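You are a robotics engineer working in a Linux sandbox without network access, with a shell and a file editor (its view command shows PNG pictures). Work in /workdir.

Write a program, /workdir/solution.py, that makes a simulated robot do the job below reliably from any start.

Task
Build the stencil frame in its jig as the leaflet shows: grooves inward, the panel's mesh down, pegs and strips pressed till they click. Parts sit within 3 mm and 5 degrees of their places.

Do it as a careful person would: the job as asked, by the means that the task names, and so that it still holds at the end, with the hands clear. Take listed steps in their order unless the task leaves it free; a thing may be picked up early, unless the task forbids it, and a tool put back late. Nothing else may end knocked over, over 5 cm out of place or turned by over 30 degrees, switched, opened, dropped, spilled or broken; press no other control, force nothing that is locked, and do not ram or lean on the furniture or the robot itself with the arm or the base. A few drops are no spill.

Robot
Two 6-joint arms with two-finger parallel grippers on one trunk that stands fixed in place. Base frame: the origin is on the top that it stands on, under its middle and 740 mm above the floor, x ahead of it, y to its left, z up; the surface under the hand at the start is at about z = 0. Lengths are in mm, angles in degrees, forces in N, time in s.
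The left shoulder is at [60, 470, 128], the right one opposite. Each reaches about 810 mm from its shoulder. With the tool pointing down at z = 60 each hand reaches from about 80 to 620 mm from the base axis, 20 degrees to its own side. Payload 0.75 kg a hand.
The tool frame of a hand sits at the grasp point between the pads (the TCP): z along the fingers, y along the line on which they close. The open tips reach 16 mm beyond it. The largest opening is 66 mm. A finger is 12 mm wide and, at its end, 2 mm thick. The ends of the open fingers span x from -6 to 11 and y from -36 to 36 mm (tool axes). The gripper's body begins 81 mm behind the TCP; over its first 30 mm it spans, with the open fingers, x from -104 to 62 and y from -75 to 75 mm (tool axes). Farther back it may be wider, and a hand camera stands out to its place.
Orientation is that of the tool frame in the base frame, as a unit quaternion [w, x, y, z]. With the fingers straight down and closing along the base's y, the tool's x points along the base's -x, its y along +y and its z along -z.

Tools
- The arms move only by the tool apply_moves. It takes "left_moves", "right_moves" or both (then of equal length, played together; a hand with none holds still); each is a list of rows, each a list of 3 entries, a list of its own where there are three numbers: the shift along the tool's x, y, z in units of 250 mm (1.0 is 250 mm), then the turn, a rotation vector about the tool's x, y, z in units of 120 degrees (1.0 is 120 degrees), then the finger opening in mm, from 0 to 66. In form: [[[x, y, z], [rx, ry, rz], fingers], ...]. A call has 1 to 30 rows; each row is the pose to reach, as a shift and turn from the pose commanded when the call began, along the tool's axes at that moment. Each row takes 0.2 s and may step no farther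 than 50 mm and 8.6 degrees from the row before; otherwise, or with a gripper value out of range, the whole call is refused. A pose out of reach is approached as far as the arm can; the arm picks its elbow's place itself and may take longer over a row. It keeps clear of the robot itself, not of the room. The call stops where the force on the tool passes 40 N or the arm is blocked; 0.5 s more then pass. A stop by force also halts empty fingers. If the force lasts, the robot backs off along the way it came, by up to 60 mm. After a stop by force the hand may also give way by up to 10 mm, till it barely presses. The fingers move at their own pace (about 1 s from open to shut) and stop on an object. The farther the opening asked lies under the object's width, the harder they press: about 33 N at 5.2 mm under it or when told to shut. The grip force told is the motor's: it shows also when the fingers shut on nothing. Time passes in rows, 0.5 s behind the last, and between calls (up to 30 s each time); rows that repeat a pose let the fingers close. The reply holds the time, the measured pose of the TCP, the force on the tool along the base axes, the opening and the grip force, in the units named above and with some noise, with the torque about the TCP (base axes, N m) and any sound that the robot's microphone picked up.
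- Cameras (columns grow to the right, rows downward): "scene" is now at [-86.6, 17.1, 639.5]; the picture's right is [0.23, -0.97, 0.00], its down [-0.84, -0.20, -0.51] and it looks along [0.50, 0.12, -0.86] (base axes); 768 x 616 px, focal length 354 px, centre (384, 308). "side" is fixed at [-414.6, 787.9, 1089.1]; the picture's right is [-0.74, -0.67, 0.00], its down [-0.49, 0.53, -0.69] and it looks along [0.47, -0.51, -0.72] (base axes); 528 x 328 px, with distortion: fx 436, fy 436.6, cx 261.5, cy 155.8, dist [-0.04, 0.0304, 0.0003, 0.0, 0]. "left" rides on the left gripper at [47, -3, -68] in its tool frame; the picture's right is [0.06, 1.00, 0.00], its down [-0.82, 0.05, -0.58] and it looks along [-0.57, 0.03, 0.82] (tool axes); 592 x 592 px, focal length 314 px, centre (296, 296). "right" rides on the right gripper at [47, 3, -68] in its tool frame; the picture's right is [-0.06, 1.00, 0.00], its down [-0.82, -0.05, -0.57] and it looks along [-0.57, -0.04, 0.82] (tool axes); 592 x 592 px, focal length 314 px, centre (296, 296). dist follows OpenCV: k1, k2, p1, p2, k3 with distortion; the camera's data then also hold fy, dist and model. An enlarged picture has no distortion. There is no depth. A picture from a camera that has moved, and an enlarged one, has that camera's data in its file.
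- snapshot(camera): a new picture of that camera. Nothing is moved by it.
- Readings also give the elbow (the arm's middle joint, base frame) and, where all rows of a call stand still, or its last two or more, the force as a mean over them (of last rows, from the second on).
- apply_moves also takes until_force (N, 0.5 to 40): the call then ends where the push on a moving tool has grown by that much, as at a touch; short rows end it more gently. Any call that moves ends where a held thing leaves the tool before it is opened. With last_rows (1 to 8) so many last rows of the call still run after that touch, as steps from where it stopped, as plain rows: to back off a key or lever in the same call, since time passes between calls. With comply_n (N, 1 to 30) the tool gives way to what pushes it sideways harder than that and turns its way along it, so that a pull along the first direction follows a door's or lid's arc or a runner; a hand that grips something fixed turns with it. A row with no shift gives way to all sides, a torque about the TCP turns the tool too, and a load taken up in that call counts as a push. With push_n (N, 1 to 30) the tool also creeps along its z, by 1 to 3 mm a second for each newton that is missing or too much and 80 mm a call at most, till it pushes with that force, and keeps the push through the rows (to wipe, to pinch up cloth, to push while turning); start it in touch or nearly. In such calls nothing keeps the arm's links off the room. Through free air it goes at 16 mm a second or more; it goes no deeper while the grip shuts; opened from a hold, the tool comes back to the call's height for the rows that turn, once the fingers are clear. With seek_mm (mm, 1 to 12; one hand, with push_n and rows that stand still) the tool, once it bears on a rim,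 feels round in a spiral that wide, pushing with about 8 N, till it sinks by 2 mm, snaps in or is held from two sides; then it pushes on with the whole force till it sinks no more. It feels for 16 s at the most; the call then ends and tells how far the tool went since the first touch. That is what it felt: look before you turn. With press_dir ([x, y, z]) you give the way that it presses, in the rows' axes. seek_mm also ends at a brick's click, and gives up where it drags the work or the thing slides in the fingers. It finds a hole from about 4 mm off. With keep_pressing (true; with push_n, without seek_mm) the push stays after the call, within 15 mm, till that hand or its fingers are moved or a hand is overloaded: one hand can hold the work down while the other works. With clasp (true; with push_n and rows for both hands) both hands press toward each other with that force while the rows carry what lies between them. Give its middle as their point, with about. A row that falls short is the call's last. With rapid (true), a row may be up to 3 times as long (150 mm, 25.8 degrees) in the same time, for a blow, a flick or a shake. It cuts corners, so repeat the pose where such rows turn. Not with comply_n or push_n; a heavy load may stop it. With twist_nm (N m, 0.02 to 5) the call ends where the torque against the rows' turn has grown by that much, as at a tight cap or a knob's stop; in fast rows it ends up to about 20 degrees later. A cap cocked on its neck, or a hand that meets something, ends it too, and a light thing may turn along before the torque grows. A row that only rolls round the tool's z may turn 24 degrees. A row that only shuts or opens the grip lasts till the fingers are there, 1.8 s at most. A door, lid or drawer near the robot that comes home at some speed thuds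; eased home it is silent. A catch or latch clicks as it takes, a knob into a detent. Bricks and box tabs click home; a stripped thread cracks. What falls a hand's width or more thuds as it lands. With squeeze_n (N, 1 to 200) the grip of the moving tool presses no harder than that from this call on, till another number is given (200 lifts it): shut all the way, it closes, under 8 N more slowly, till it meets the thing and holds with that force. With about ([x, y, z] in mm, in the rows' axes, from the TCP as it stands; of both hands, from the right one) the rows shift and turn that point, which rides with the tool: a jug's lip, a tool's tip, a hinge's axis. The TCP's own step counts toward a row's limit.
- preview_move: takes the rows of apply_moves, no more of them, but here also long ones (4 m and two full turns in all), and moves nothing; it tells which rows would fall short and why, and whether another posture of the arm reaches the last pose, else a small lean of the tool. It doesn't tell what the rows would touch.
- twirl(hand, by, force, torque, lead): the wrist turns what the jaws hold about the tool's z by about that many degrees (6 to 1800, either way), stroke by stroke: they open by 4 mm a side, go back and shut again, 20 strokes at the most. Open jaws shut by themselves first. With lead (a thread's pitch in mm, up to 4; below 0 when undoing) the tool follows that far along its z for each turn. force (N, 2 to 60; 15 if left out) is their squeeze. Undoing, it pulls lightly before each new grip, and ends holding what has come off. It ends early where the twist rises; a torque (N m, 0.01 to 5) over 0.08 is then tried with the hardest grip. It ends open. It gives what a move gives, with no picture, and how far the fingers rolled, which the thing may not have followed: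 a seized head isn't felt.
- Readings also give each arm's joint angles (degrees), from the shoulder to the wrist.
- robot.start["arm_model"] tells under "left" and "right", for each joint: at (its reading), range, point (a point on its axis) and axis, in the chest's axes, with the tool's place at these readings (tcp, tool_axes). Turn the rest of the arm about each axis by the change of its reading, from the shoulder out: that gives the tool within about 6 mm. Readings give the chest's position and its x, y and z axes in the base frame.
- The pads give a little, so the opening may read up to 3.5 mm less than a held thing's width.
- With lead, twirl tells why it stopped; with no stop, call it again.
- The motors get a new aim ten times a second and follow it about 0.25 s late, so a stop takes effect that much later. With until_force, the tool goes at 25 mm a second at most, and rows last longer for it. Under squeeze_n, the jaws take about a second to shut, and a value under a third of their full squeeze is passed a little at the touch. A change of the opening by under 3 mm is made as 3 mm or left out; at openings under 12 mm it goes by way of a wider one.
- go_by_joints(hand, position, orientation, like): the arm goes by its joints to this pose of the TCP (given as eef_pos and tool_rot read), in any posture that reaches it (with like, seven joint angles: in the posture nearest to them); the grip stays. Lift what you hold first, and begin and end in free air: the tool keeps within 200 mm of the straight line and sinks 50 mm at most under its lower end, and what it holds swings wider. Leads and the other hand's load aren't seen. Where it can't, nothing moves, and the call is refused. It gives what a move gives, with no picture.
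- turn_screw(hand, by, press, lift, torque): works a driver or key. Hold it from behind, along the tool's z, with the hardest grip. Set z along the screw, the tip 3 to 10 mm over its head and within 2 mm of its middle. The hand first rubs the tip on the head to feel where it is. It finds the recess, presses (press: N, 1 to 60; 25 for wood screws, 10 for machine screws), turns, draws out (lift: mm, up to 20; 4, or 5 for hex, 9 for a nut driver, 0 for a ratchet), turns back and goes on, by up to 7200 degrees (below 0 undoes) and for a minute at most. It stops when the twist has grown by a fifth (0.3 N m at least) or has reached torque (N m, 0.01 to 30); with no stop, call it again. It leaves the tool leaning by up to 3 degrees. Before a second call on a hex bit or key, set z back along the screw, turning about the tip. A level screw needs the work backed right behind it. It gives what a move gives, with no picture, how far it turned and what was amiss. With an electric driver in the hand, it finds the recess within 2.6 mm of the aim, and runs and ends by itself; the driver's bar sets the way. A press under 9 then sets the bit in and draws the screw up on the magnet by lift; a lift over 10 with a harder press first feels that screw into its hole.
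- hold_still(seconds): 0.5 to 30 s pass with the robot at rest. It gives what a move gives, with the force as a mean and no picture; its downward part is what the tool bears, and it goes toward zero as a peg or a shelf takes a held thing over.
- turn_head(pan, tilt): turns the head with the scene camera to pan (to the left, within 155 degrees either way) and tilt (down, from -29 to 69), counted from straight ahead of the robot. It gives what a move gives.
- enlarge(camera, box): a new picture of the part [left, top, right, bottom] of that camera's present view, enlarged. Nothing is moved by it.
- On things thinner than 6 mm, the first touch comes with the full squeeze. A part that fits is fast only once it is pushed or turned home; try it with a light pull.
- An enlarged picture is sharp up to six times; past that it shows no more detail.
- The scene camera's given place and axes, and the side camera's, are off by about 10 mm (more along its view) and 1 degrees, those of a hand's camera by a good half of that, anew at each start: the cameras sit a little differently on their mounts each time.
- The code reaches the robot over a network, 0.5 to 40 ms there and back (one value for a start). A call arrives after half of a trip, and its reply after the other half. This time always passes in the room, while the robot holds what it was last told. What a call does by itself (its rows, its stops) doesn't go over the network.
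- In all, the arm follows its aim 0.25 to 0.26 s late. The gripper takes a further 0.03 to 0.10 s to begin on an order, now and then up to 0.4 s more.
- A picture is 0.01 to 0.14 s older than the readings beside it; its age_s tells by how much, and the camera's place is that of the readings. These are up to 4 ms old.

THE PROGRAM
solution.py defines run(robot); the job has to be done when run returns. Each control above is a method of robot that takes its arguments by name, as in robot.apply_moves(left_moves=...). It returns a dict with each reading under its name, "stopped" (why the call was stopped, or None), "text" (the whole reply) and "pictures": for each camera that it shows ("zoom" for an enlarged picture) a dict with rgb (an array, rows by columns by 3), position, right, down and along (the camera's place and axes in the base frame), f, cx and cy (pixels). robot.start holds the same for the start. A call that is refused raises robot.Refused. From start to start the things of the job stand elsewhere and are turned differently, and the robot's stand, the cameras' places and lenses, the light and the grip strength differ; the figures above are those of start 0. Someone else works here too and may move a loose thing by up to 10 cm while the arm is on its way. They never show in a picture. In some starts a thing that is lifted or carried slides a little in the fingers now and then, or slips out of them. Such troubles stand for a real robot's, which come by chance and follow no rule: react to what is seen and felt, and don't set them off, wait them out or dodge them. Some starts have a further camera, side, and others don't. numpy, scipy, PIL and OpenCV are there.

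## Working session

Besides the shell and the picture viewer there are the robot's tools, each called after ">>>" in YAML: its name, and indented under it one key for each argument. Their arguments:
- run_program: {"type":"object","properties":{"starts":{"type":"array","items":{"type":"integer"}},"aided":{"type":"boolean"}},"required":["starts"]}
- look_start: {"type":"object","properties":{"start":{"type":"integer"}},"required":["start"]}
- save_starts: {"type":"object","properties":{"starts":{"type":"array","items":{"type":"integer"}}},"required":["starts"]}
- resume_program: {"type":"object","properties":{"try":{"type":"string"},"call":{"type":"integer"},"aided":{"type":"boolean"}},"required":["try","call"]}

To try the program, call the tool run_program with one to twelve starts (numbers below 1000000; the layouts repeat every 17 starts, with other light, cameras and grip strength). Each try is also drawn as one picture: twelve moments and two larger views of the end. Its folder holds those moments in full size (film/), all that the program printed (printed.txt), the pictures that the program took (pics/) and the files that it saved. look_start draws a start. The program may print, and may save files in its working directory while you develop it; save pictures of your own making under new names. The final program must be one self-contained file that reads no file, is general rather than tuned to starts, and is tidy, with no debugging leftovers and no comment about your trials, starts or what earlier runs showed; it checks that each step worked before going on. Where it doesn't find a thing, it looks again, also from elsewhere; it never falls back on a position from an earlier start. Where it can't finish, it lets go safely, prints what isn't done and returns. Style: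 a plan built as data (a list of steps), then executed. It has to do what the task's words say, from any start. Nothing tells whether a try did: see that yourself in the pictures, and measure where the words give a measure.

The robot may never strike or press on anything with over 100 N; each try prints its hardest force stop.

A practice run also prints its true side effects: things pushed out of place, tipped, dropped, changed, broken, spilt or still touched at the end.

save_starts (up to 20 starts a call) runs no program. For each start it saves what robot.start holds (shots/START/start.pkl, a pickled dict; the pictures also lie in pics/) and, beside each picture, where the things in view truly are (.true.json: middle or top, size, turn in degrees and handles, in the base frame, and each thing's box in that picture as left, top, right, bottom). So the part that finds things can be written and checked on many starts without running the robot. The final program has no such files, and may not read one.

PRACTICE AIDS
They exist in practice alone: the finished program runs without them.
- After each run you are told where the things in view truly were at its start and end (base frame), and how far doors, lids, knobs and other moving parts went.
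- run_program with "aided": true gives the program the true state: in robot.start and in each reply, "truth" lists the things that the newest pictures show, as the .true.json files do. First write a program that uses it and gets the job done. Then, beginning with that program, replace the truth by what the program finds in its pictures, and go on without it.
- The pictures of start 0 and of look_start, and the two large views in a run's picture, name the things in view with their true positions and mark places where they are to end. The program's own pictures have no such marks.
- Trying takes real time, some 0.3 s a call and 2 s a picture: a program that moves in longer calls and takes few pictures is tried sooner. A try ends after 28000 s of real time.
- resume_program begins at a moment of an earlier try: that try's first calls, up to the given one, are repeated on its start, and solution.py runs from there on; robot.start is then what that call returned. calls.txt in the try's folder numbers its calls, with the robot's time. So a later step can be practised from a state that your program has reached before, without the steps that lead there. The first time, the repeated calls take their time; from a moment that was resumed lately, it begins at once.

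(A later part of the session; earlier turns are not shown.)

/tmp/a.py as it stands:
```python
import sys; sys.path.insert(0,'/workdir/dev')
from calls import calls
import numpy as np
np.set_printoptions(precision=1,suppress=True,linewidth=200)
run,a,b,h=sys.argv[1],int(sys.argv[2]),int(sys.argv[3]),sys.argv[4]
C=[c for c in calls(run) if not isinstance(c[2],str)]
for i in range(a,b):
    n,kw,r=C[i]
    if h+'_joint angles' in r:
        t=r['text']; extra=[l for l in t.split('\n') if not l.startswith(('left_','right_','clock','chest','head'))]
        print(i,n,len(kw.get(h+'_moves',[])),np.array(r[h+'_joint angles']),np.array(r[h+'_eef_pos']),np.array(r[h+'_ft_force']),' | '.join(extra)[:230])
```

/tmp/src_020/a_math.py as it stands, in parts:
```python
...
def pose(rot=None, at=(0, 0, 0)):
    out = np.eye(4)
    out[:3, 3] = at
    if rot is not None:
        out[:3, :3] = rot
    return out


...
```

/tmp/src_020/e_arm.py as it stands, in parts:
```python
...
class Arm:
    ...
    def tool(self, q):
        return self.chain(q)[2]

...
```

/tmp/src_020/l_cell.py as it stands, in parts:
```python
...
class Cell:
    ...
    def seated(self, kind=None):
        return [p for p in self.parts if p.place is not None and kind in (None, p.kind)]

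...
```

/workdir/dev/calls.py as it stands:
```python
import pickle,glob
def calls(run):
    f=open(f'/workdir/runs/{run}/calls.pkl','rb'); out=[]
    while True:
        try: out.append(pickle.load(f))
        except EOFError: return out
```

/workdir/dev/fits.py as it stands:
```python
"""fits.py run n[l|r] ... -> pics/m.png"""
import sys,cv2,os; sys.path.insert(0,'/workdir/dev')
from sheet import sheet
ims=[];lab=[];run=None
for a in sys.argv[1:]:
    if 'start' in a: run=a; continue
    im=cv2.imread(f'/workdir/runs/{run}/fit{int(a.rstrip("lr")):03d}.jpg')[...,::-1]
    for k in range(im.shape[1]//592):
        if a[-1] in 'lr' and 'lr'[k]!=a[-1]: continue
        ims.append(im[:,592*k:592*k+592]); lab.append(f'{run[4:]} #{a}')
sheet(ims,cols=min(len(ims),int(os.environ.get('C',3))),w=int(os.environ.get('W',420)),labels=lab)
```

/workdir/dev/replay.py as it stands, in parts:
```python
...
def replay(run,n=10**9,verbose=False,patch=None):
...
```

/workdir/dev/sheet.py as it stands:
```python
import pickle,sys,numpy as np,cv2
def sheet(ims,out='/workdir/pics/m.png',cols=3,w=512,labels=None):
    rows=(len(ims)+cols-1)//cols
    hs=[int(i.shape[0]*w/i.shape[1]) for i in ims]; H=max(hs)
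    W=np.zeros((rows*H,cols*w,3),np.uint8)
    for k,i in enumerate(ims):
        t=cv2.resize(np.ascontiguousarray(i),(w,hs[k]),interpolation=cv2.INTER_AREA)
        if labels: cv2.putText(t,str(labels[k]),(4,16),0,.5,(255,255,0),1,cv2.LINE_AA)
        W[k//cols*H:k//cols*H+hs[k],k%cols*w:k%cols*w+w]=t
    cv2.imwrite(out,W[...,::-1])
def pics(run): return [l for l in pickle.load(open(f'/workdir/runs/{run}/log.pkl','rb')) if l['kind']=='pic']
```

View /workdir/runs/021_start41/film.png

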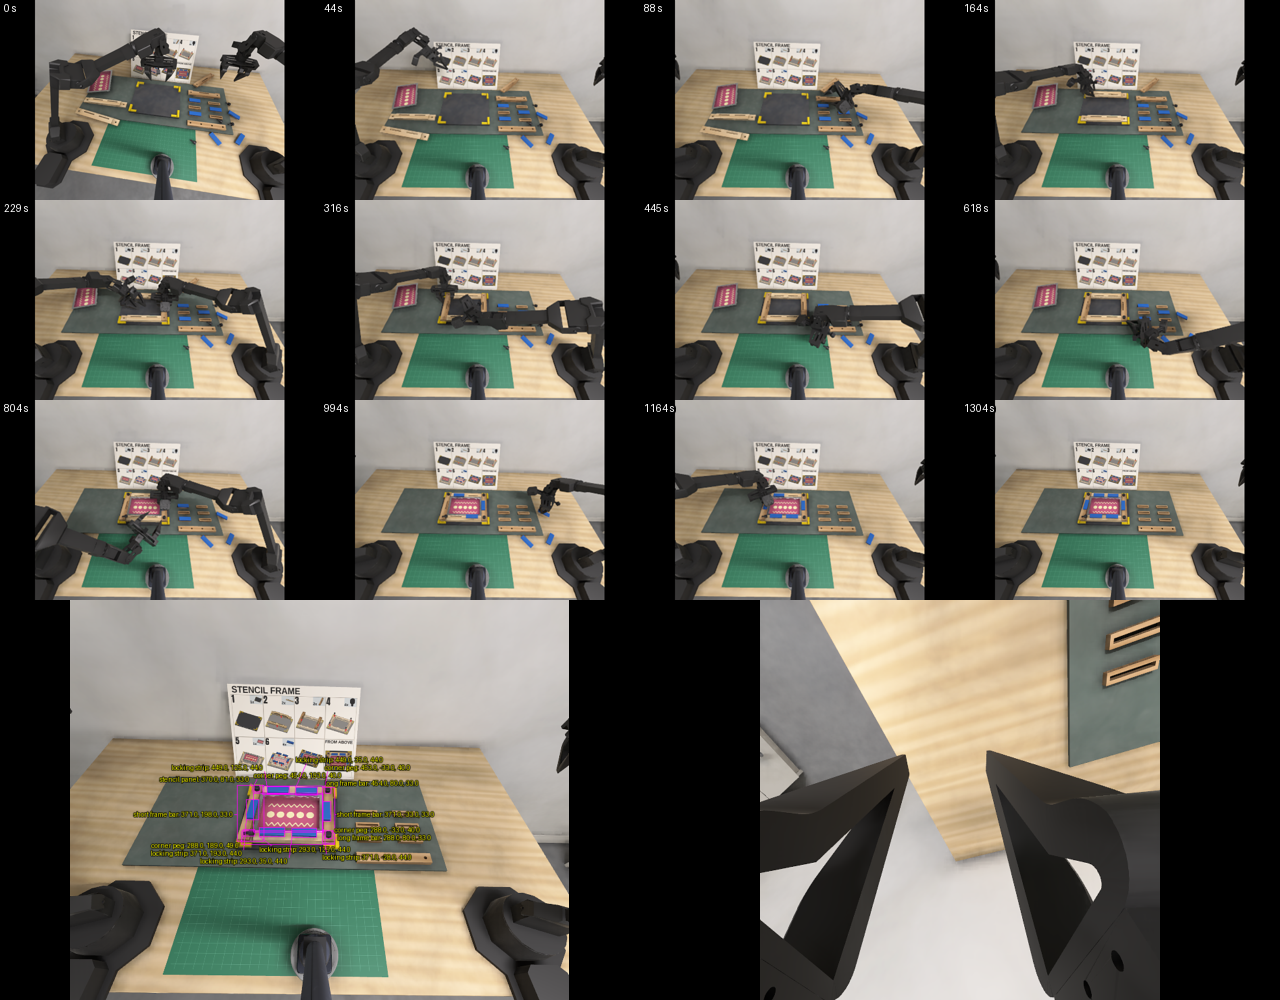

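```bash
cd /workdir && C=3 W=560 python3 dev/fits.py 021_start41 48 49 && python3 /tmp/a.py 021_start41 378 397 left | cut -c1-170; sed -n '/STEP seat peg 3/,/STEP seat peg 4/p' runs/021_start41/out.txt | cut -c1-170 | grep -v "there\|slid" | head -40; cat dev/stats.py
```

```text
378 apply_moves 21 [61.3 20.3  0.  85.3  7.  84.5 28.4] [237.9  95.1 113.1] [  6.6 -13.    1.2] left joints allow a turn about the tool's z of: [200.0, -140.0]
379 apply_moves 18 [ 60.3  19.9   0.   92.8 -17.1  91.5 -27.9] [288.  189.4 100.2] [-0.9 -0.2  3.6] left joints allow a turn about the tool's z of: [140.0, -200.0]
380 apply_moves 6 [ 60.3  21.2   0.   94.3 -17.1  88.4 -27.1] [288.2 188.6  82.2] [ 1.7 -1.9  4.9] left joints allow a turn about the tool's z of: [140.0, -200.0]
382 apply_moves 2 [ 60.2  20.    0.   95.8 -16.4  86.1 -27.5] [286.7 187.8  80.8] [  6.6 -12.1  -0.4] left joints allow a turn about the tool's z of: [140.0, -200.0]
383 apply_moves 3 [ 60.2  20.    0.   95.9 -16.6  86.1 -26.3] [287.1 187.9  80.8] [ 2.4 -1.9 -0.2] left joints allow a turn about the tool's z of: [140.0, -200.0]
384 apply_moves 5 [ 60.3  21.2   0.   95.7 -16.6  86.4 -26.3] [286.3 188.7  74.1] [-5.5  7.1  3.5] left joints allow a turn about the tool's z of: [140.0, -200.0]
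385 apply_moves 3 [ 60.   20.7   0.   96.2 -16.6  85.2 -27.2] [287.9 188.3  74.2] [  4.7 -10.6   1.7] left joints allow a turn about the tool's z of: [140.0, -200.0]
386 apply_moves 3 [ 60.   20.9   0.   96.  -16.6  85.5 -27.4] [288.  188.2  74.2] [-5.2  7.1  7.9] left joints allow a turn about the tool's z of: [140.0, -200.0]
387 apply_moves 3 [ 60.   20.9   0.   96.  -16.6  85.5 -27.3] [288.  188.3  74.2] [-4.   4.8 10.1] left joints allow a turn about the tool's z of: [140.0, -200.0]
388 apply_moves 3 [ 60.   21.2   0.   95.6 -16.6  86.  -27.2] [288.2 188.1  74.1] [-5.8  5.4 13.3] left joints allow a turn about the tool's z of: [140.0, -200.0]
389 apply_moves 3 [ 60.1  21.6   0.   95.1 -16.7  86.6 -26. ] [288.3 187.9  74. ] [-5.7  7.7 14.1] left joints allow a turn about the tool's z of: [150.0, -200.0]
390 apply_moves 3 [ 60.1  22.    0.   94.8 -16.8  87.1 -26. ] [288.5 187.6  73.9] [-6.3  6.  13.8] left joints allow a turn about the tool's z of: [150.0, -200.0]
391 apply_moves 4 [ 60.5  21.6   0.   95.7 -16.9  84.5 -26.8] [288.7 183.4  69.1] [  4.2 -16.1  26.8] left joints allow a turn about the tool's z of: [140.0, -200.0]
392 apply_moves 4 [ 60.5  21.8   0.   95.7 -16.7  84.  -26.8] [288.5 181.9  67.7] [ 0.3 -7.9 22.6] left joints allow a turn about the tool's z of: [140.0, -200.0]
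393 apply_moves 4 [ 60.5  22.7   0.   96.1 -16.7  83.9 -26.8] [287.6 184.6  60.5] [ 3.6 -8.7 20.9] left joints allow a turn about the tool's z of: [140.0, -200.0]
394 apply_moves 3 [ 60.5  22.7   0.   96.1 -16.7  84.  -26.8] [287.6 184.6  60.5] [-3.9  6.2  1.2] left joints allow a turn about the tool's z of: [140.0, -200.0]
395 apply_moves 2 [ 60.4  22.7   0.   96.1 -17.   84.  -26.8] [289. 185.  61.] [0.4 2.6 1.2] left joints allow a turn about the tool's z of: [140.0, -200.0]
396 apply_moves 9 [ 62.4  23.7   0.   86.  -16.   94.5 -27.8] [284.1 160.5 102.7] [-4.7 12.1 -1.9] left joints allow a turn about the tool's z of: [140.0, -200.0]
STEP seat peg 3 317 530.5
  pick peg [ 431.68 -109.46   17.66] tilt 93.1 cost 6.84 [('right', 18.0, 32.0, 33)]
    lying peg [-0.42  0.13 -0.17 -0.06  0.19  0.05] 0.74 #42@321
    reach 1.06 [-0.85 -0.63  0.55 -0.37  0.38  0.23]
    close 18.0 16.4 29.5
    fit [-0.02 -0.08  0.31 -0.4  -1.77  0.18] [(55, 0.98)] cam 0.0 rest 0 0.0 #43@327
  plan right 3.73 3.73 0 [('right', 16.4, 58)]
    fit [ 1.64  0.13  0.29  0.   -0.18 -0.02] [(59, 0.95), (42, 0.88)] cam 0.76 rest 819 0.88 #44@335
    hover 1.1 [-0.26  0.16  1.97  1.14 -0.04  0.77]
    enter -3.72 [-0.02 -0.27 14.28  1.18 -0.34  0.97] [0.   0.05]
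    holes [-0.25 -1.24]
    lower 0.68 [ 0.04  0.36  1.22 -0.1   0.39  0.11]
    push right 5 [0.09 0.32 0.15] [3.1, 0.5, 10.2] False
    push right 9 [ 0.16  0.31 -1.14] [1.2, -0.1, 15.1] False
STEP press peg 3 till it clicks 346 582.2
    push right 5 [-0.02  0.11  7.46] [9.6, 10.5, 16.8] False
  HEARD 352 snap
    push right 9 [ 0.96 -0.22  3.87] [-5.4, -6.3, 13.0] True
    pressed True -0.13
STEP seat peg 4 354 598.0
"""stats.py runprefix: insertion attempts"""
import sys,glob,re
for f in sorted(glob.glob(f'/workdir/runs/{sys.argv[1]}*/out.txt')):
    out=[];cur=None
    for l in open(f):
        w=l.split()
        if not w: continue
        if w[0]=='STEP':
            if w[1]=='seat': cur=[w[2][0]+w[2][1] ,'']; out.append(cur)
            elif cur: cur[1]+='/'
        elif cur is None: continue
        elif w[0]=='enter': cur[1]+='%.0f,'%-float(w[1])
        elif w[0]=='close': cur[1]+='c'
        elif w[0]=='push': cur[1]+='p'
        elif w[0]=='HEARD': cur[1]+='!' if 'snap' in l else '?'
        elif w[0]=='STOP': cur[1]+='S'
        elif w[0]=='TROUBLE': cur[1]+='T'
    print(f.split('/')[-2][4:],' '.join(a+':'+b for a,b in out)[:int(sys.argv[2]) if len(sys.argv)>2 else 420])
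```

View /workdir/pics/m.png

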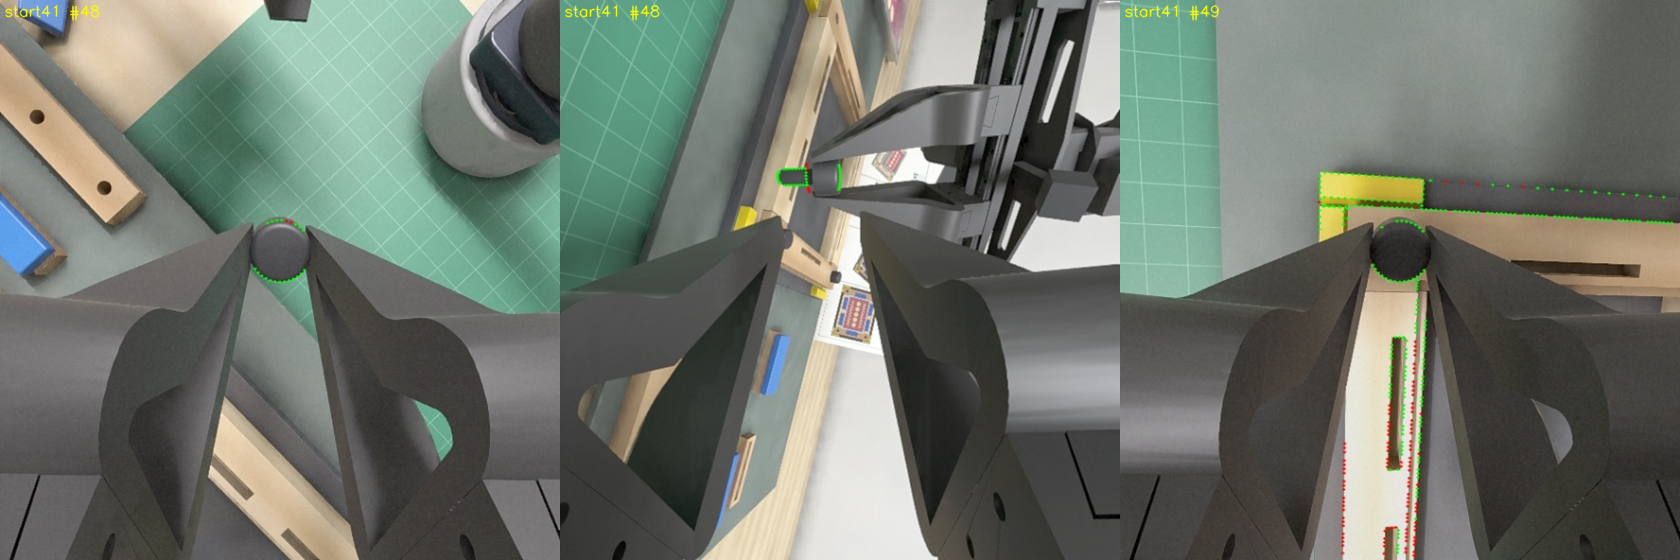

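```bash
cd /workdir && python3 /tmp/a.py 021_start38 96 103 right | cut -c1-420; python3 /tmp/a.py 021_start38 90 96 left | cut -c1-120; python3 /tmp/a.py 021_start43 309 320 right | cut -c1-420;  python3 /tmp/a.py 021_start43 290 312 left | cut -c1-120 | tail -n 2
```

```text
96 apply_moves 0 [-15.1 -17.4   0.   94.4  -0.2 103.4  -0.1] [ 309.2 -537.8  299.9] [ 8.5 -2.5  5.4] left joints allow a turn about the tool's z of: [300.0, -40.0]
97 apply_moves 21 [ 73.4  35.4   0.   34.6 -37.3  80.  124. ] [343.1  61.9 305.5] [ -3.  -10.8  -3.5] right joints allow a turn about the tool's z of: [50.0, -300.0]
98 apply_moves 10 [ 77.   42.4   0.   31.2 -38.8  78.9 129.2] [317.9 100.3 258.9] [ 0.3 -0.4  3.1] right hand out of reach, approached as far as the arm can: row 3 (row 3: the arm would meet the other arm; short by 37.0 mm and 4.0 degrees) | right joints allow a turn about the tool's z of: [0.0, -160.0]
99 go_by_joints 0 [ 77.   42.5   0.   30.7 -38.8  79.1 129.1] [317.8 100.5 260.6] [-0.2 -5.4 -3.5] 
100 apply_moves 13 [ 77.   43.    0.   30.  -38.6  80.4 128.1] [317.4  98.6 257.9] [ -5.8 -24.4  -9.2] right hand out of reach, approached as far as the arm can: row 5 (row 5: the arm would meet the other arm; short by 16.0 mm and 2.0 degrees) | right joints allow a turn about the tool's z of: [10.0, -180.0]
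101 go_by_joints 0 [ 77.   43.1   0.   29.5 -38.7  80.6 128.1] [317.7  98.5 259.1] [ 3.2 16.6  6.7] 
102 apply_moves 15 [ 77.   41.1   0.   33.5 -39.1  78.2 130. ] [317.7  97.5 258.8] [0.9 6.1 7. ] right hand out of reach, approached as far as the arm can: row 8 (row 8: the arm would meet the other arm; short by 44.0 mm and 4.0 degrees) | right joints allow a turn about the tool's z of: [10.0, -180.0]
90 apply_moves 3 [ 46.5  -5.6   0.  140.8 -14.8  56.2 -36.7] [232.2 350.1  27.6] [-0.8  1.8  7. ] left joints allow a tu
91 apply_moves 6 [ 46.5 -10.3   0.  138.6 -13.8  63.4 -38.1] [230.9 352.   56. ] [-0.4  1.  -9.6] left joints allow a tu
93 apply_moves 21 [ 45.7  11.2   0.  101.9  -3.8  69.6  32.3] [337.2 204.7  94. ] [-9.2  8.7 -2.8] left joints allow a t
94 apply_moves 21 [ 45.1  36.2   0.   62.2   6.2  73.9 108.7] [432.7  66.6  93.8] [-14.9  14.2  -4.7] left joints allow 
95 apply_moves 8 [ 45.   43.9   0.   53.3   9.6  71.8 132.3] [452.4  32.8  71.5] [-1.3  3.2  1.6] left joints allow a tu
309 apply_moves 0 [  80.1   55.5    0.    39.6  -67.9   49.2 -156.7] [319.4 199.9 154.1] [-0.4  5.4  5.7] left joints allow a turn about the tool's z of: [300.0, -40.0]
310 apply_moves 0 [  80.1   55.5    0.    39.6  -67.9   49.2 -156.7] [319.4 199.9 154.1] [0.3 5.4 4.1] left joints allow a turn about the tool's z of: [300.0, -40.0]
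311 apply_moves 0 [  80.1   55.5    0.    39.6  -67.9   49.2 -156.7] [319.4 199.9 154.1] [-0.4  5.1  4.1] left joints allow a turn about the tool's z of: [300.0, -40.0]
312 apply_moves 21 [  80.    48.7    0.    39.6  -67.9   49.3 -156.6] [318.8 191.5 237.6] [ 2.6 13.9 -3. ] right hand out of reach, approached as far as the arm can: row 4 (row 4: the arm would meet the other arm; short by 17.0 mm and 1.0 degrees) | right joints allow a turn about the tool's z of: [80.0, 0.0]
313 go_by_joints 0 [  80.    48.7    0.    39.6  -67.9   49.3 -156.2] [318.7 191.5 237.5] [-1.  -7.6 -3.7] 
314 apply_moves 21 [  80.    48.5    0.    39.6  -68.    49.3 -156. ] [318.8 191.2 239.4] [ 4.6 27.2  0.9] right hand out of reach, approached as far as the arm can: row 1 (row 1: the arm would meet the other arm; short by 25.0 mm and 2.0 degrees) | right joints allow a turn about the tool's z of: [80.0, 0.0]
315 go_by_joints 0 [  80.    48.5    0.    39.6  -68.1   49.3 -155.6] [318.8 191.2 239.8] [-0.1 -3.  -2.6] 
316 apply_moves 21 [  80.    48.5    0.    39.6  -68.    49.3 -155.8] [318.8 191.2 239.5] [ 2.8  9.9 -2.5] right hand out of reach, approached as far as the arm can: row 1 (row 1: the arm would meet the other arm; short by 29.0 mm and 3.0 degrees) | right joints allow a turn about the tool's z of: [80.0, 0.0]
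317 apply_moves 0 [  80.    48.5    0.    39.6  -68.    49.3 -155.8] [318.8 191.2 239.6] [ 2.5  9.9 -2.1] left joints allow a turn about the tool's z of: [170.0, -170.0]
318 go_by_joints 0 [  80.    48.5    0.    39.7  -68.5   49.3 -155.1] [319.3 191.3 240.2] [ 2.1 15.2  1.4] 
319 apply_moves 21 [ 30.1  14.1   0.   68.3 -32.5  77.6 -73.5] [ 538.7 -313.1  286.7] [16.1  9.9  8.1] right joints allow a turn about the tool's z of: [240.0, -100.0]
310 apply_moves 2 [ 39.9  36.3   0.   68.5 -11.8  86.2 130. ] [453.1 194.   65.5] [-0.8  1.1 -1.6] left joints allow a t
311 apply_moves 9 [ 41.   36.9   0.   57.3 -11.4  96.8 129.1] [454.6 178.5 118. ] [-16.6  14.7  -5.5] left joints allow 
```

```bash
cd /workdir && for s in 44 46; do sed -n '/STEP seat long bar 1/,/STEP seat peg 1/p' runs/021_start$s/out.txt | cut -c1-150 | grep -v "push\|there\|slid\|survey\|fit " | head -75; done
```

```text
STEP seat long bar 1 54 104.6
  pick long bar [-300.43  -70.86   18.18] tilt 0.12 cost 2.8 [('left', 34.0, 48.0, 0)]
    lying long bar [ 0.21 -0.31  0.94  0.09 -0.13 -0.07] 0.95 #1@56
  STOP 58 stopped in row 4 (left hand): the force on the tool passed its limit at 48 N (the readings are 
    reach inf [ 0.17  0.88 16.21 -0.02  0.09 -0.09]
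TROUBLE seat long bar 1 something is in the way of the fingers 58 [('fit_part', 2393), ('pick_up', 2206), ('reach_for', 2146)]
STEP seat long bar 1 69 118.9
  pick long bar [-326.29  -87.71   18.1 ] tilt 0.12 cost 4.03 [('left', 34.0, 44.0, 0)]
    lying long bar [ 0.32 -0.26  0.92  0.03 -0.05 -0.1 ] 0.96 #2@71
    reach 0.5 [ 0.14 -0.48 -0.2  -0.01  0.1  -0.13]
    close 34 33.4 33.1
  plan left 1.4 1.4 1 [('left', 33.4, 0)]
    hover 0.45 [-0.29 -0.01  0.68 -0.03  0.2   0.01]
    enter -5.53 [-0.9  -0.28  3.47 -0.25  0.33 -0.09] [-0.95 -0.33]
    level 2.43
    lay 0.59 [-0.1   0.17 -0.2  -0.18  0.24  0.02]
    seated 0.64 0.22 [ 0.15  0.5  -0.04 -0.05  0.11 -0.05]
STEP seat long bar 2 94 157.3
  pick long bar [-300.41 -134.96   18.1 ] tilt 0.67 cost 3.41 [('left', 34.0, 48.0, 1)]
    lying long bar [-0.34 -0.2   0.99 -0.54 -0.2  -0.09] 0.97 #7@98
    reach 0.76 [ 0.34  0.59 -0.76  0.08  0.04 -0.23]
    close 34 33.4 32.6
  plan left 1.41 1.41 0 [('left', 33.4, 1)]
    hover 0.86 [-0.58  0.18 -1.13 -0.13  0.06  0.11]
    enter -5.53 [-1.7  -0.09  3.47 -0.27  0.46  0.08] [-1.77 -0.12]
    level 2.3
    lay 1.18 [ 0.18 -0.17  0.67  0.35  0.71 -0.15]
    seated 0.56 -0.06 [ 0.2  -0.18 -0.21  0.09  0.05 -0.13]
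STEP seat short bar 1 123 204.3
  pick short bar [295.07  77.95  19.04] tilt 0.28 cost 2.8 [('right', 34.0, 48.0, 0)]
    lying short bar [ 0.18  0.41 -0.08  0.4   0.09 -0.01] 0.9 #12@126
    reach 1.1 [ 0.35  0.36 -1.1   0.05 -0.06 -0.05]
    close 34 33.3 33.1
  plan right 1.4 1.4 0 [('right', 33.3, 0)]
    hover 1.04 [ 0.34 -0.29 -0.14 -0.48  0.73  0.15]
    enter -4.46 [ 0.74 -0.56  5.54 -0.68  0.46  0.09] [ 0.67 -0.68]
    level -0.09
    lay 1.18 [-0.3   0.14 -0.28 -0.5   0.46  0.18]
    seated 0.88 0.19 [-0.3   0.68 -0.    0.08  0.18 -0.1 ]
STEP seat short bar 2 156 250.5
  pick short bar [335.72 238.81  10.05] tilt 0.61 cost 9.58 [('right', 34.0, 48.0, 15), ('left', 34.0, 46.0, 22)]
    lying short bar [-0.54  0.04  0.36 -0.42  0.12 -0.07] 0.79 #17@161
    reach 3.03 [ 0.68 -0.58  3.03 -0.43 -0.42  0.3 ]
TROUBLE seat short bar 2 something is in the way of the fingers 170 [('fit_part', 2393), ('pick_up', 2206), ('reach_for', 2146)]
STEP seat short bar 2 180 282.1
  pick short bar [335.19 238.85  10.41] tilt 0.33 cost 11.29 [('right', 34.0, 48.0, 15), ('left', 34.0, 46.0, 22)]
    lying short bar [-0.12 -0.11  0.25  1.74  0.57 -0.01] 0.78 #18@182
  FAR [  1.34  -6.68 -10.37  -0.88  -0.62  -0.31]
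    reach inf [-1.34  6.68 10.37  0.88  0.62  0.31]
TROUBLE seat short bar 2 something is in the way of the fingers 188 [('fit_part', 2393), ('pick_up', 2206), ('reach_for', 2146)]
STEP seat short bar 2 198 301.5
  pick short bar [335.07 238.74  10.67] tilt 2.09 cost 10.56 [('right', 34.0, 48.0, 16), ('left', 34.0, 46.0, 22)]
    lying short bar [-0.33  0.79 -0.22 -1.43 -0.32  0.98] 0.83 #19@200
    reach 2.66 [-0.51  1.8   2.66  0.47  0.24  0.31]
    close 34 33.3 33.0
  plan right inf 6.31 1 [('right', 33.3, 15), ('left', 34.0, 15)]
    reach 0.61 [-0.13  0.6  -0.09 -0.21 -0.15  0.22]
    close 34 33.3 33.7
  plan left 1.86 1.86 1 [('left', 33.3, 15)]
    hover 0.88 [ 0.31  0.31  0.66  0.13 -0.04 -0.03]
    enter -3.97 [-0.67 -0.99  6.03 -0.3   0.26  0.01] [-0.71 -1.04]
    level 1.14
    lay 1.1 [-0.04  0.28 -0.8   0.46  0.01  0.11]
    seated 0.76 -0.05 [-0.21  0.63 -0.35  0.1  -0.42 -0.08]
STEP seat peg 1 247 374.0
STEP seat long bar 1 57 118.3
  pick long bar [-300.36  -70.99   18.33] tilt 0.46 cost 2.8 [('left', 34.0, 48.0, 0)]
    lying long bar [ 0.28 -0.16  0.5  -0.15  0.01 -0.04] 0.96 #1@59
    reach 0.49 [ 0.31 -0.38 -0.42  0.07 -0.06 -0.2 ]
    close 34 33.4 32.7
  plan left 1.4 1.4 1 [('left', 33.4, 1)]
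    hover 0.55 [-0.34  0.19  0.04  0.26  0.22 -0.16]
    enter -5.57 [-0.89  0.15  3.43 -0.21  0.42 -0.22] [-0.96  0.1 ]
    level 1.08
    lay 1.92 [ 0.5   0.41  0.05 -0.01  0.11  0.07]
    seated 0.71 0.09 [ 0.24  0.41 -0.12  0.16  0.07 -0.1 ]
STEP seat long bar 2 88 159.7
  pick long bar [-372.44 -141.13   18.33] tilt 0.61 cost 11.1 [('left', 34.0, 48.0, 15)]
    lying long bar [-0.09 -0.05  0.48 -0.82 -0.36 -0.06] 0.93 #6@91
    reach 0.55 [ 0.37 -0.15 -0.55  0.09 -0.34 -0.25]
    close 34 33.4 33.2
  plan left 1.85 1.85 0 [('left', 33.4, 15)]
    hover 0.89 [-0.62  0.04  0.65 -0.31  0.17 -0.05]
    enter -7.58 [-0.9   0.14  1.42 -0.18  0.47  0.02] [-1.    0.13]
    level 1.7
    lay 0.7 [-0.01  0.15  0.7   0.23  0.07  0.02]
    seated 0.79 0.18 [-0.41  0.25 -0.05 -0.02 -0.1  -0.17]
STEP seat short bar 1 115 199.9
  pick short bar [295.16 140.22  18.78] tilt 0.1 cost 2.8 [('right', 34.0, 48.0, 0)]
    lying short bar [-0.09 -0.32 -0.29  0.21  0.15  0.03] 0.98 #11@118
  FAR [  1.26   0.04 -15.78  -0.57  -0.43  -0.44]
    reach inf [-1.26 -0.04 15.78  0.57  0.43  0.44]
TROUBLE seat short bar 1 something is in the way of the fingers 120 [('fit_part', 2393), ('pick_up', 2206), ('reach_for', 2146)]
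STEP seat short bar 1 130 218.6
  pick short bar [295.11  78.15  18.89] tilt 0.66 cost 2.8 [('right', 34.0, 48.0, 1)]
    lying short bar [ 0.08 -0.19 -0.41 -0.22  0.18  0.02] 0.99 #12@132
    reach 1.0 [ 0.86 -0.52 -0.73 -0.11 -0.04 -0.17]
    close 34 33.4 33.3
  plan right 1.4 1.4 0 [('right', 33.4, 1)]
    hover 1.04 [ 0.41  0.32  0.23  0.21 -0.26 -0.  ]
    enter -1.36 [ 0.06  0.75  8.64  0.29 -0.19  0.1 ] [0.1 0.8]
    hover 0.49 [ 0.06  0.24  0.32  0.04 -0.09  0.02]
    enter -3.64 [ 0.57 -0.26  6.36 -0.23 -0.43  0.02] [ 0.66 -0.3 ]
    level 1.73
    lay 1.33 [-0.35  0.23 -0.44  0.19  0.    0.04]
    seated 0.84 0.25 [-0.48  0.61  0.02  0.13  0.   -0.03]
STEP seat short bar 2 169 272.6
  pick short bar [266.   132.03  18.75] tilt 0.34 cost 8.92 [('right', 34.0, 48.0, 15), ('left', 34.0, 46.0, 22)]
    lying short bar [ 0.16  0.24 -0.05  1.22  0.3   0.07] 0.98 #18@174
    reach 0.71 [ 0.07 -0.7  -0.41 -0.1  -0.09  0.05]
    close 34 33.4 33.0
  plan right inf 6.29 1 [('right', 33.4, 15), ('left', 34.0, 15)]
    reach 0.37 [ 0.33  0.17  0.29 -0.03 -0.16 -0.17]
    close 34 33.4 32.6
  plan left 1.57 1.57 1 [('left', 33.4, 15)]
    hover 0.54 [ 0.04 -0.12 -0.81  0.03  0.18  0.14]
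    enter -0.84 [ 0.45 -0.49  9.16  0.12 -0.14  0.  ] [ 0.48 -0.48]
    hover 1.05 [-0.42  0.31 -0.24  0.1  -0.17 -0.24]
    enter -0.92 [ 0.21  0.02  9.08  0.07 -0.3  -0.31] [0.26 0.03]
    hover 1.15 [ 0.28  0.5   0.29  0.17 -0.03  0.  ]
    enter -0.26 [-0.1  -0.31  9.74 -0.12  0.05  0.03] [-0.11 -0.33]
    hover 0.76 [ 0.05 -0.38  0.54  0.11 -0.13  0.27]
    enter -0.59 [-0.09 -0.2   9.41  0.13 -0.09  0.25] [-0.06 -0.18]
    hover 0.65 [ 0.28  0.16 -0.37 -0.02  0.    0.08]
    enter -0.2 [-0.19 -0.17  9.8  -0.3   0.18  0.02] [-0.21 -0.23]
    hover 0.63 [ 0.11 -0.19  0.95 -0.23 -0.17 -0.13]
    enter -0.41 [-0.82  0.24  9.59 -0.13 -0.03 -0.29] [-0.81  0.22]
    hover 0.59 [ 0.26 -0.1   0.89 -0.14 -0.29  0.09]
    enter 3.18 [ 1.26  0.33 13.18 -0.07 -0.85  0.12] [1.42 0.32]
    hover 0.64 [ 0.07 -0.22 -0.97 -0.18  0.17  0.07]
    enter -0.57 [-0.18  0.45  9.43 -0.08 -0.02  0.02] [-0.18  0.43]
TROUBLE seat short bar 2 a short bar will not go in 250 [('fit_part', 2398), ('bring', 2379), ('seat', 2343)]
  set down short bar [ -11.35 -177.61   20.5 ] [0. 0. 1.]
STEP seat short bar 2 268 405.5
STEP seat short bar 2 276 405.5
STEP seat short bar 2 284 405.5
STEP seat short bar 2 292 405.5
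STEP seat short bar 2 300 405.5
STEP seat short bar 2 308 405.5
STEP seat short bar 2 316 405.5
```

```bash
cd /workdir && sed -n '/STEP seat short bar 2/,/TROUBLE/p' runs/021_start46/out.txt | grep "fit " | cut -c1-150 | head -12; sed -n '/STEP seat short bar 1/,/TROUBLE seat short bar 1 a/p' runs/021_start38/out.txt | cut -c1-150 | head -40;  grep "seated" runs/021_start38/out.txt; C=2 W=700 python3 dev/fits.py 021_start46 22 27
```

```text
    fit [-0.14  0.25  0.12 -0.07 -0.04 -0.04] [(220, 0.94)] cam 0.0 rest 0 0.0 #19@179
    fit [-0.07 -0.04  0.1   0.09 -0.04  0.02] [(220, 0.94), (220, 0.9)] cam 0.15 rest 557 0.89 #20@183
    fit [-0.52  0.28 -0.39 -0.25  0.1  -0.43] [(220, 0.94), (220, 0.94)] cam 0.28 rest 624 0.85 #21@190
    fit [-0.05  0.03  0.04 -0.55 -0.12 -0.18] [(220, 0.92), (211, 0.89)] cam 0.11 rest 432 0.8 #22@198
    fit [-0.03  0.   -0.02  0.    0.12  0.01] [(220, 0.93), (214, 0.87)] cam 0.15 rest 432 0.8 #23@203
    fit [ 0.05  0.   -0.03  0.1  -0.55  0.01] [(220, 0.93), (213, 0.87)] cam 0.24 rest 428 0.8 #24@209
    fit [-0.02 -0.01 -0.02  0.2  -0.17  0.05] [(220, 0.92), (212, 0.89)] cam 0.22 rest 433 0.79 #25@217
    fit [ 0.03  0.02 -0.04 -0.03  0.08 -0.03] [(220, 0.92), (211, 0.87)] cam 0.12 rest 429 0.81 #26@222
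    fit [-0.01 -0.01  0.01  0.14 -0.32  0.03] [(220, 0.92), (213, 0.87)] cam 0.2 rest 432 0.81 #27@228
    fit [-0.04 -0.    0.02  0.03 -0.18  0.  ] [(220, 0.92), (210, 0.89)] cam 0.13 rest 421 0.83 #28@235
    fit [ 0.09 -0.02 -0.27  0.89 -1.81  0.27] [(220, 0.93), (216, 0.85)] cam 0.27 rest 410 0.84 #29@246
STEP seat short bar 1 260 450.1
  pick short bar [295.15  78.25  18.75] tilt 0.48 cost 2.8 [('right', 34.0, 48.0, 0)]
    lying short bar [-0.1   0.19  0.34  0.17  0.02  0.07] 0.91 #24@264
    reach 1.14 [ 0.01 -0.66 -1.14  0.19  0.02  0.15]
    close 34 33.5 27.9
    fit [-0.86  0.03  0.4   0.64  0.06  0.47] [(220, 0.91)] cam 0.0 rest 0 0.0 #25@271
  plan right 1.4 1.4 0 [('right', 33.5, 1)]
    fit [ 0.   -0.01  0.13 -0.19 -0.08 -0.01] [(220, 0.95), (220, 0.74)] cam 0.87 rest 539 0.74 #26@278
    hover 0.92 [ 0.46 -0.07  0.17  0.2  -0.16  0.14]
    enter -3.82 [ 2.78 -0.36  6.18  0.16 -0.72  0.1 ] [ 2.9  -0.32]
    fit [-0.7   0.29  0.89 -1.64  1.44  0.54] [(220, 0.72), (220, 0.32)] cam 0.19 rest 519 0.79 #27@285
    fit [ 0.66 -0.02 -0.24 -0.63  3.74  0.06] [(220, 0.95), (220, 0.79)] cam 0.34 rest 534 0.79 #28@285
    level 11.0
    fit [-0.46  0.02  0.07 -0.05  0.18  0.03] [(220, 0.93), (220, 0.74)] cam 0.64 rest 538 0.76 #29@288
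    hover 0.84 [-0.26  0.33 -1.2   0.22  0.13 -0.05]
    enter -2.9 [-0.34  0.52  7.1   0.16  0.13 -0.02] [-0.37  0.55]
    fit [-0.12 -0.01 -0.02 -0.31  3.37  0.21] [(220, 0.94), (220, 0.76)] cam 0.82 rest 517 0.83 #30@294
    level 10.4
    fit [ 0.11  0.04 -0.01 -0.21 -0.08 -0.01] [(220, 0.94), (220, 0.72)] cam 0.52 rest 531 0.76 #31@297
    hover 0.52 [ 0.21  0.16 -0.17  0.09 -0.33 -0.01]
    enter -3.96 [ 0.47 -0.29  6.04 -0.13 -0.62 -0.12] [ 0.58 -0.31]
    fit [ 0.68 -0.02 -0.34  0.08  3.37  0.22] [(220, 0.94), (220, 0.77)] cam 0.51 rest 525 0.81 #32@305
    level 10.5
    fit [-0.13  0.05  0.08 -0.25  0.01 -0.  ] [(220, 0.93), (220, 0.74)] cam 0.47 rest 525 0.76 #33@308
    hover 0.93 [0.04 0.46 0.28 0.23 0.13 0.08]
    enter -0.33 [-0.58  0.98  9.67  0.41  0.19  0.39] [-0.61  1.05]
    fit [-0.57 -0.02  0.17  0.16  0.36 -0.  ] [(220, 0.95), (220, 0.76)] cam 0.52 rest 522 0.78 #34@314
    hover 0.47 [ 0.22  0.07  0.52  0.27 -0.33  0.15]
    enter -0.18 [-0.63  0.79  9.82  0.46 -0.02 -0.09] [-0.62  0.87]
    fit [ 0.14  0.   -0.05  0.02  0.32  0.01] [(220, 0.95), (220, 0.77)] cam 0.57 rest 509 0.8 #35@320
    hover 0.53 [ 0.14  0.22 -0.42  0.04  0.04  0.  ]
    enter -3.1 [-0.51  1.04  6.9   0.16  0.17 -0.22] [-0.54  1.07]
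    fit [ 0.61 -0.   -0.32  0.05  3.39  0.12] [(220, 0.92), (220, 0.75)] cam 0.65 rest 512 0.82 #36@330
    level 9.96
    fit [-0.45  0.01  0.14 -0.03  0.13 -0.03] [(220, 0.96), (220, 0.72)] cam 0.51 rest 530 0.76 #37@333
    hover 0.66 [ 0.01 -0.33  0.27  0.01  0.35  0.04]
    enter -4.47 [ 0.15 -1.47  5.53 -0.22  0.01 -0.13] [ 0.16 -1.5 ]
    fit [ 0.52 -0.   -0.38 -0.06  3.31  0.13] [(220, 0.93), (213, 0.75)] cam 0.59 rest 505 0.83 #38@338
    level 9.96
    fit [-0.08  0.02  0.06 -0.02  0.04  0.03] [(220, 0.95), (220, 0.73)] cam 0.45 rest 513 0.8 #39@341
    seated 0.38 0.21 [-0.14  0.09 -0.04  0.31  0.07  0.08]
    seated 0.41 0.02 [ 0.35 -0.1  -0.11 -0.05  0.05  0.04]
    seated 0.74 0.39 [-0.14  0.69  0.11  0.1   0.33 -0.02]
    seated 0.71 0.09 [-0.5  -0.35 -0.02 -0.   -0.34  0.03]
    seated 0.53 -0.17 [-0.11 -0.08 -0.37  0.13 -0.02 -0.18]
```

View /workdir/pics/m.png

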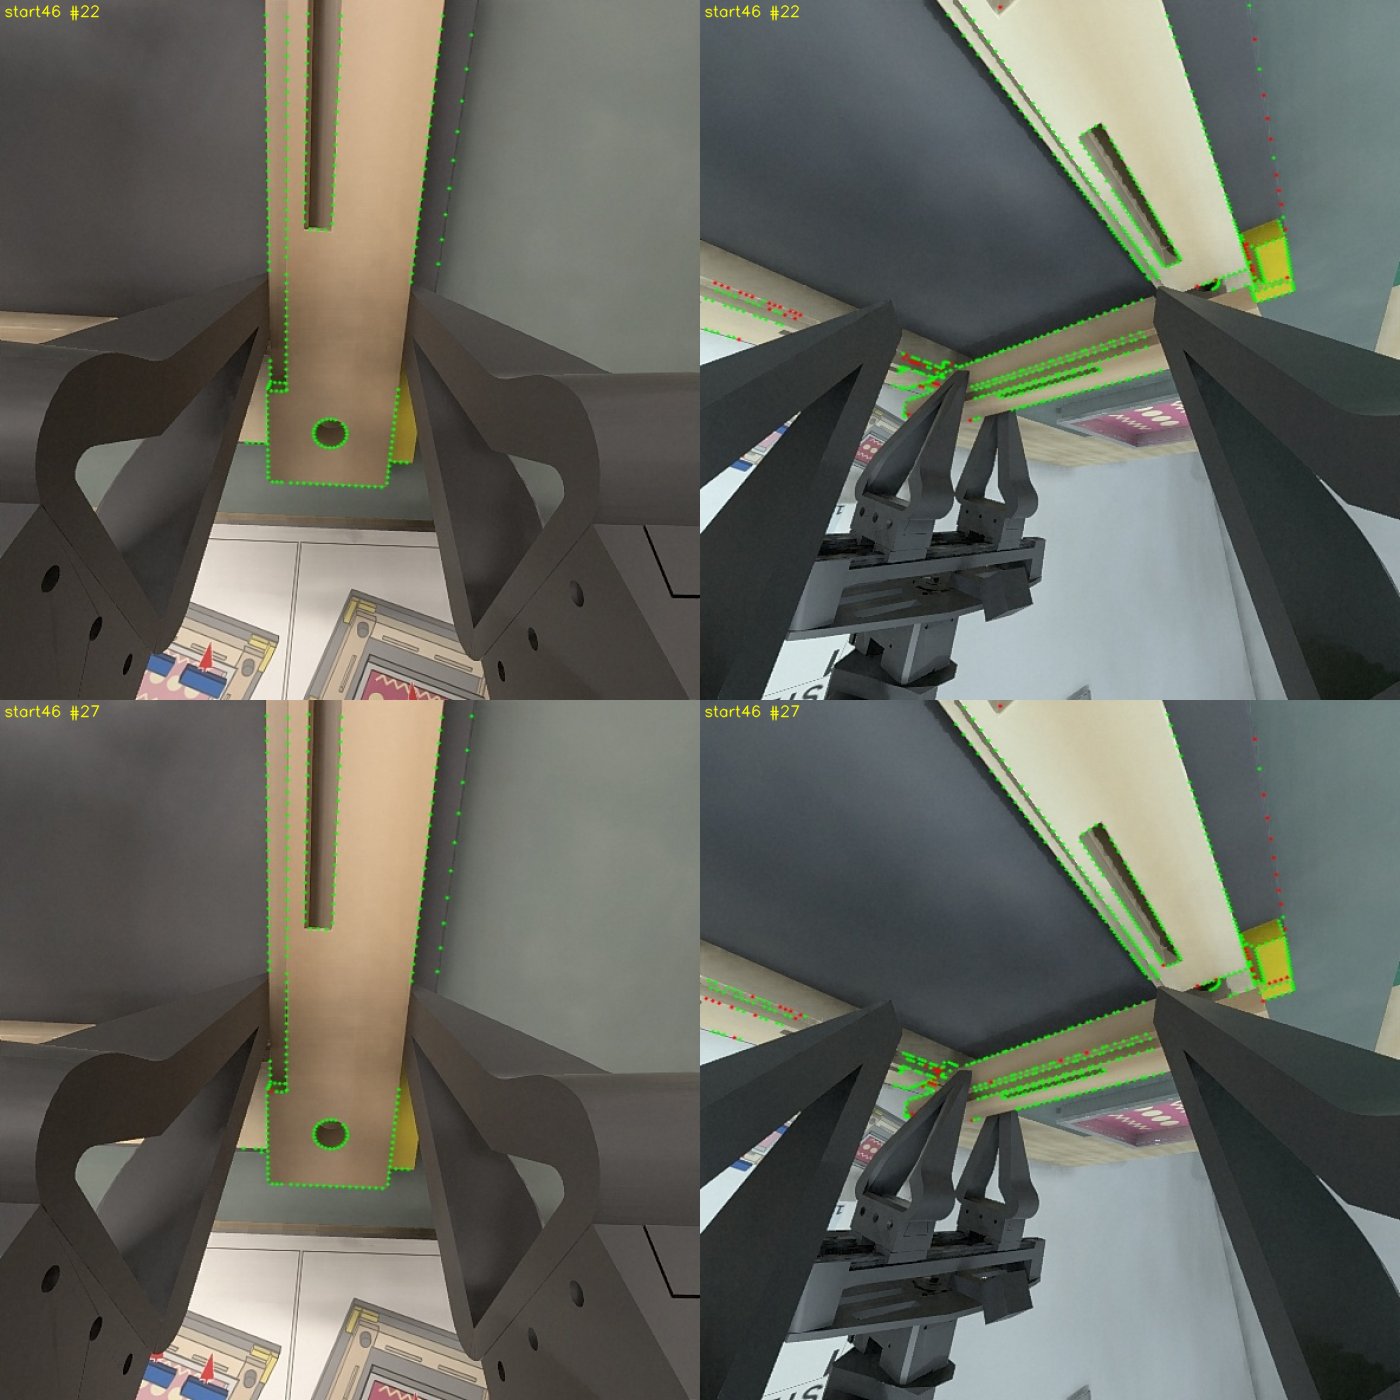

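```bash
cd /workdir && cat > /tmp/b38.py <<'EOF'
import sys; sys.path.insert(0,'/workdir/dev')
from replay import replay
import numpy as np
np.set_printoptions(precision=2,suppress=True,linewidth=170)
def patch(G):
    e=G['enter']; 
    def enter(hand,place):
        f=sys._getframe(1).f_locals; cell=f['cell']
        d=e(hand,place)
        if hand.held.kind=='short bar':
            L=sorted(cell.seated('long bar'),key=lambda p:p.place); x=np.sign(place[0,3])
            ys=[G['carry'](p.pose,(113*x*np.sign(p.pose[0,0]),17,0))[:2] for p in L]
            print(cell.robot.n,'x',x,'gap',round(ys[0][1]-ys[1][1],2),ys[0],ys[1],'depth',round(d,1),G['gap'](place,hand.tool@G['inverse'](hand.grip)))
        return d
    G['enter']=enter
replay(sys.argv[1],int(sys.argv[2]),patch=patch)
EOF
export OMP_NUM_THREADS=1; (python3 /tmp/b38.py 021_start38 460 > /tmp/d1.txt & python3 /tmp/b38.py 021_start46 250 > /tmp/d2.txt; wait; cat /tmp/d1.txt /tmp/d2.txt); sed -n '/TROUBLE seat short bar 1 a/,/STEP seat short bar 2/p' runs/021_start38/out.txt | cut -c1-130 | grep -v "there \|slid\|fit "
```

```text
seat long bar 2: the right arm found no clear way
seat long bar 2: the right arm found no clear way
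seat long bar 2: the right arm found no clear way
seat long bar 2: the right arm found no clear way
282 x 1.0 gap 132.84 [113.34  66.42] [112.28 -66.42] depth 3.8 [ 2.78 -0.36  6.18  0.16 -0.72  0.1 ]
291 x 1.0 gap 131.36 [112.11  66.74] [111.65 -64.62] depth 2.9 [-0.34  0.52  7.1   0.16  0.13 -0.02]
302 x 1.0 gap 132.13 [112.41  66.95] [111.62 -65.18] depth 4.0 [ 0.47 -0.29  6.04 -0.13 -0.62 -0.12]
311 x 1.0 gap 132.14 [112.51  67.06] [111.61 -65.08] depth 0.3 [-0.58  0.98  9.67  0.41  0.19  0.39]
317 x 1.0 gap 132.53 [112.36  66.95] [111.56 -65.59] depth 0.2 [-0.63  0.79  9.82  0.46 -0.02 -0.09]
327 x 1.0 gap 133.17 [112.43  66.96] [111.61 -66.21] depth 3.1 [-0.51  1.04  6.9   0.16  0.17 -0.22]
335 x 1.0 gap 133.19 [112.08  67.08] [111.46 -66.11] depth 4.5 [ 0.15 -1.47  5.53 -0.22  0.01 -0.13]
345 x 1.0 gap 133.23 [112.24  67.07] [111.35 -66.17] depth -2.6 [-0.95  1.39 12.58  0.59  0.51  0.15]
seat short bar 1: a short bar will not go in
seat short bar 1: there is no room to put a short bar down
386 x -1.0 gap 132.84 [-113.38   66.38] [-114.01  -66.46] depth 5.3 [-1.05 -0.76  4.66 -0.79  0.32 -0.05]
422 x 1.0 gap 133.27 [112.39  67.02] [112.11 -66.25] depth 4.8 [ 0.26  0.62  5.16 -0.04 -0.2   0.25]
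seat short bar 1: something is in the way of the fingers
148 x 1.0 gap 132.52 [112.57  66.39] [113.2  -66.13] depth 1.4 [ 0.06  0.75  8.64  0.29 -0.19  0.1 ]
155 x 1.0 gap 132.43 [112.76  66.29] [113.21 -66.14] depth 3.6 [ 0.57 -0.26  6.36 -0.23 -0.43  0.02]
200 x -1.0 gap 132.46 [-113.47   66.37] [-113.06  -66.09] depth 0.8 [ 0.45 -0.49  9.16  0.12 -0.14  0.  ]
206 x -1.0 gap 132.36 [-113.3    66.22] [-112.99  -66.14] depth 0.9 [ 0.21  0.02  9.08  0.07 -0.3  -0.31]
214 x -1.0 gap 132.37 [-113.31   66.23] [-112.98  -66.15] depth 0.3 [-0.1  -0.31  9.74 -0.12  0.05  0.03]
219 x -1.0 gap 132.05 [-113.49   65.89] [-112.99  -66.16] depth 0.6 [-0.09 -0.2   9.41  0.13 -0.09  0.25]
225 x -1.0 gap 131.88 [-113.6    65.64] [-113.03  -66.24] depth 0.2 [-0.19 -0.17  9.8  -0.3   0.18  0.02]
232 x -1.0 gap 131.91 [-113.63   65.66] [-113.    -66.25] depth 0.4 [-0.82  0.24  9.59 -0.13 -0.03 -0.29]
243 x -1.0 gap 132.15 [-113.56   65.65] [-113.06  -66.5 ] depth -3.2 [ 1.26  0.33 13.18 -0.07 -0.85  0.12]
249 x -1.0 gap 131.45 [-112.77   64.95] [-113.14  -66.51] depth 0.6 [-0.18  0.45  9.43 -0.08 -0.02  0.02]
seat short bar 2: a short bar will not go in
TROUBLE seat short bar 1 a short bar will not go in 346 [('fit_part', 2398), ('bring', 2379), ('seat', 2343)]
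  set down short bar [ -44.36 -222.51   23.84] [-0.1   0.37  0.92]
  survey 2 [('short bar', [259, 215, 15], 0.81), ('panel', [-298, 125, 19], 0.85), ('strip', [235, 19, 20], 0.94), ('strip', [235,
STEP seat short bar 1 367 578.0
  pick short bar [ -41.93 -221.62    9.81] tilt 0.55 cost 2.8 [('left', 34.0, 48.0, 1)]
    lying short bar [-0.15 -0.3   0.72 -1.15 -0.37  0.04] 0.87 #42@369
    reach 0.9 [-0.55 -0.71  0.35 -0.24  0.54  0.08]
    close 34 33.5 27.6
  plan left 1.4 1.4 1 [('left', 33.5, 1)]
    hover 0.5 [-0.23  0.1   0.22 -0.28 -0.18 -0.06]
    enter -5.34 [-1.05 -0.76  4.66 -0.79  0.32 -0.05] [-1.11 -0.9 ]
    level 1.19
    lay 1.24 [ 0.42  0.33 -0.48 -0.44  0.53  0.18]
    seated 0.74 0.39 [-0.14  0.69  0.11  0.1   0.33 -0.02]
STEP seat short bar 2 400 624.0
```

```bash
cd /workdir && C=2 W=800 python3 dev/fits.py 021_start38 26 32
```

```text
(no output)
```

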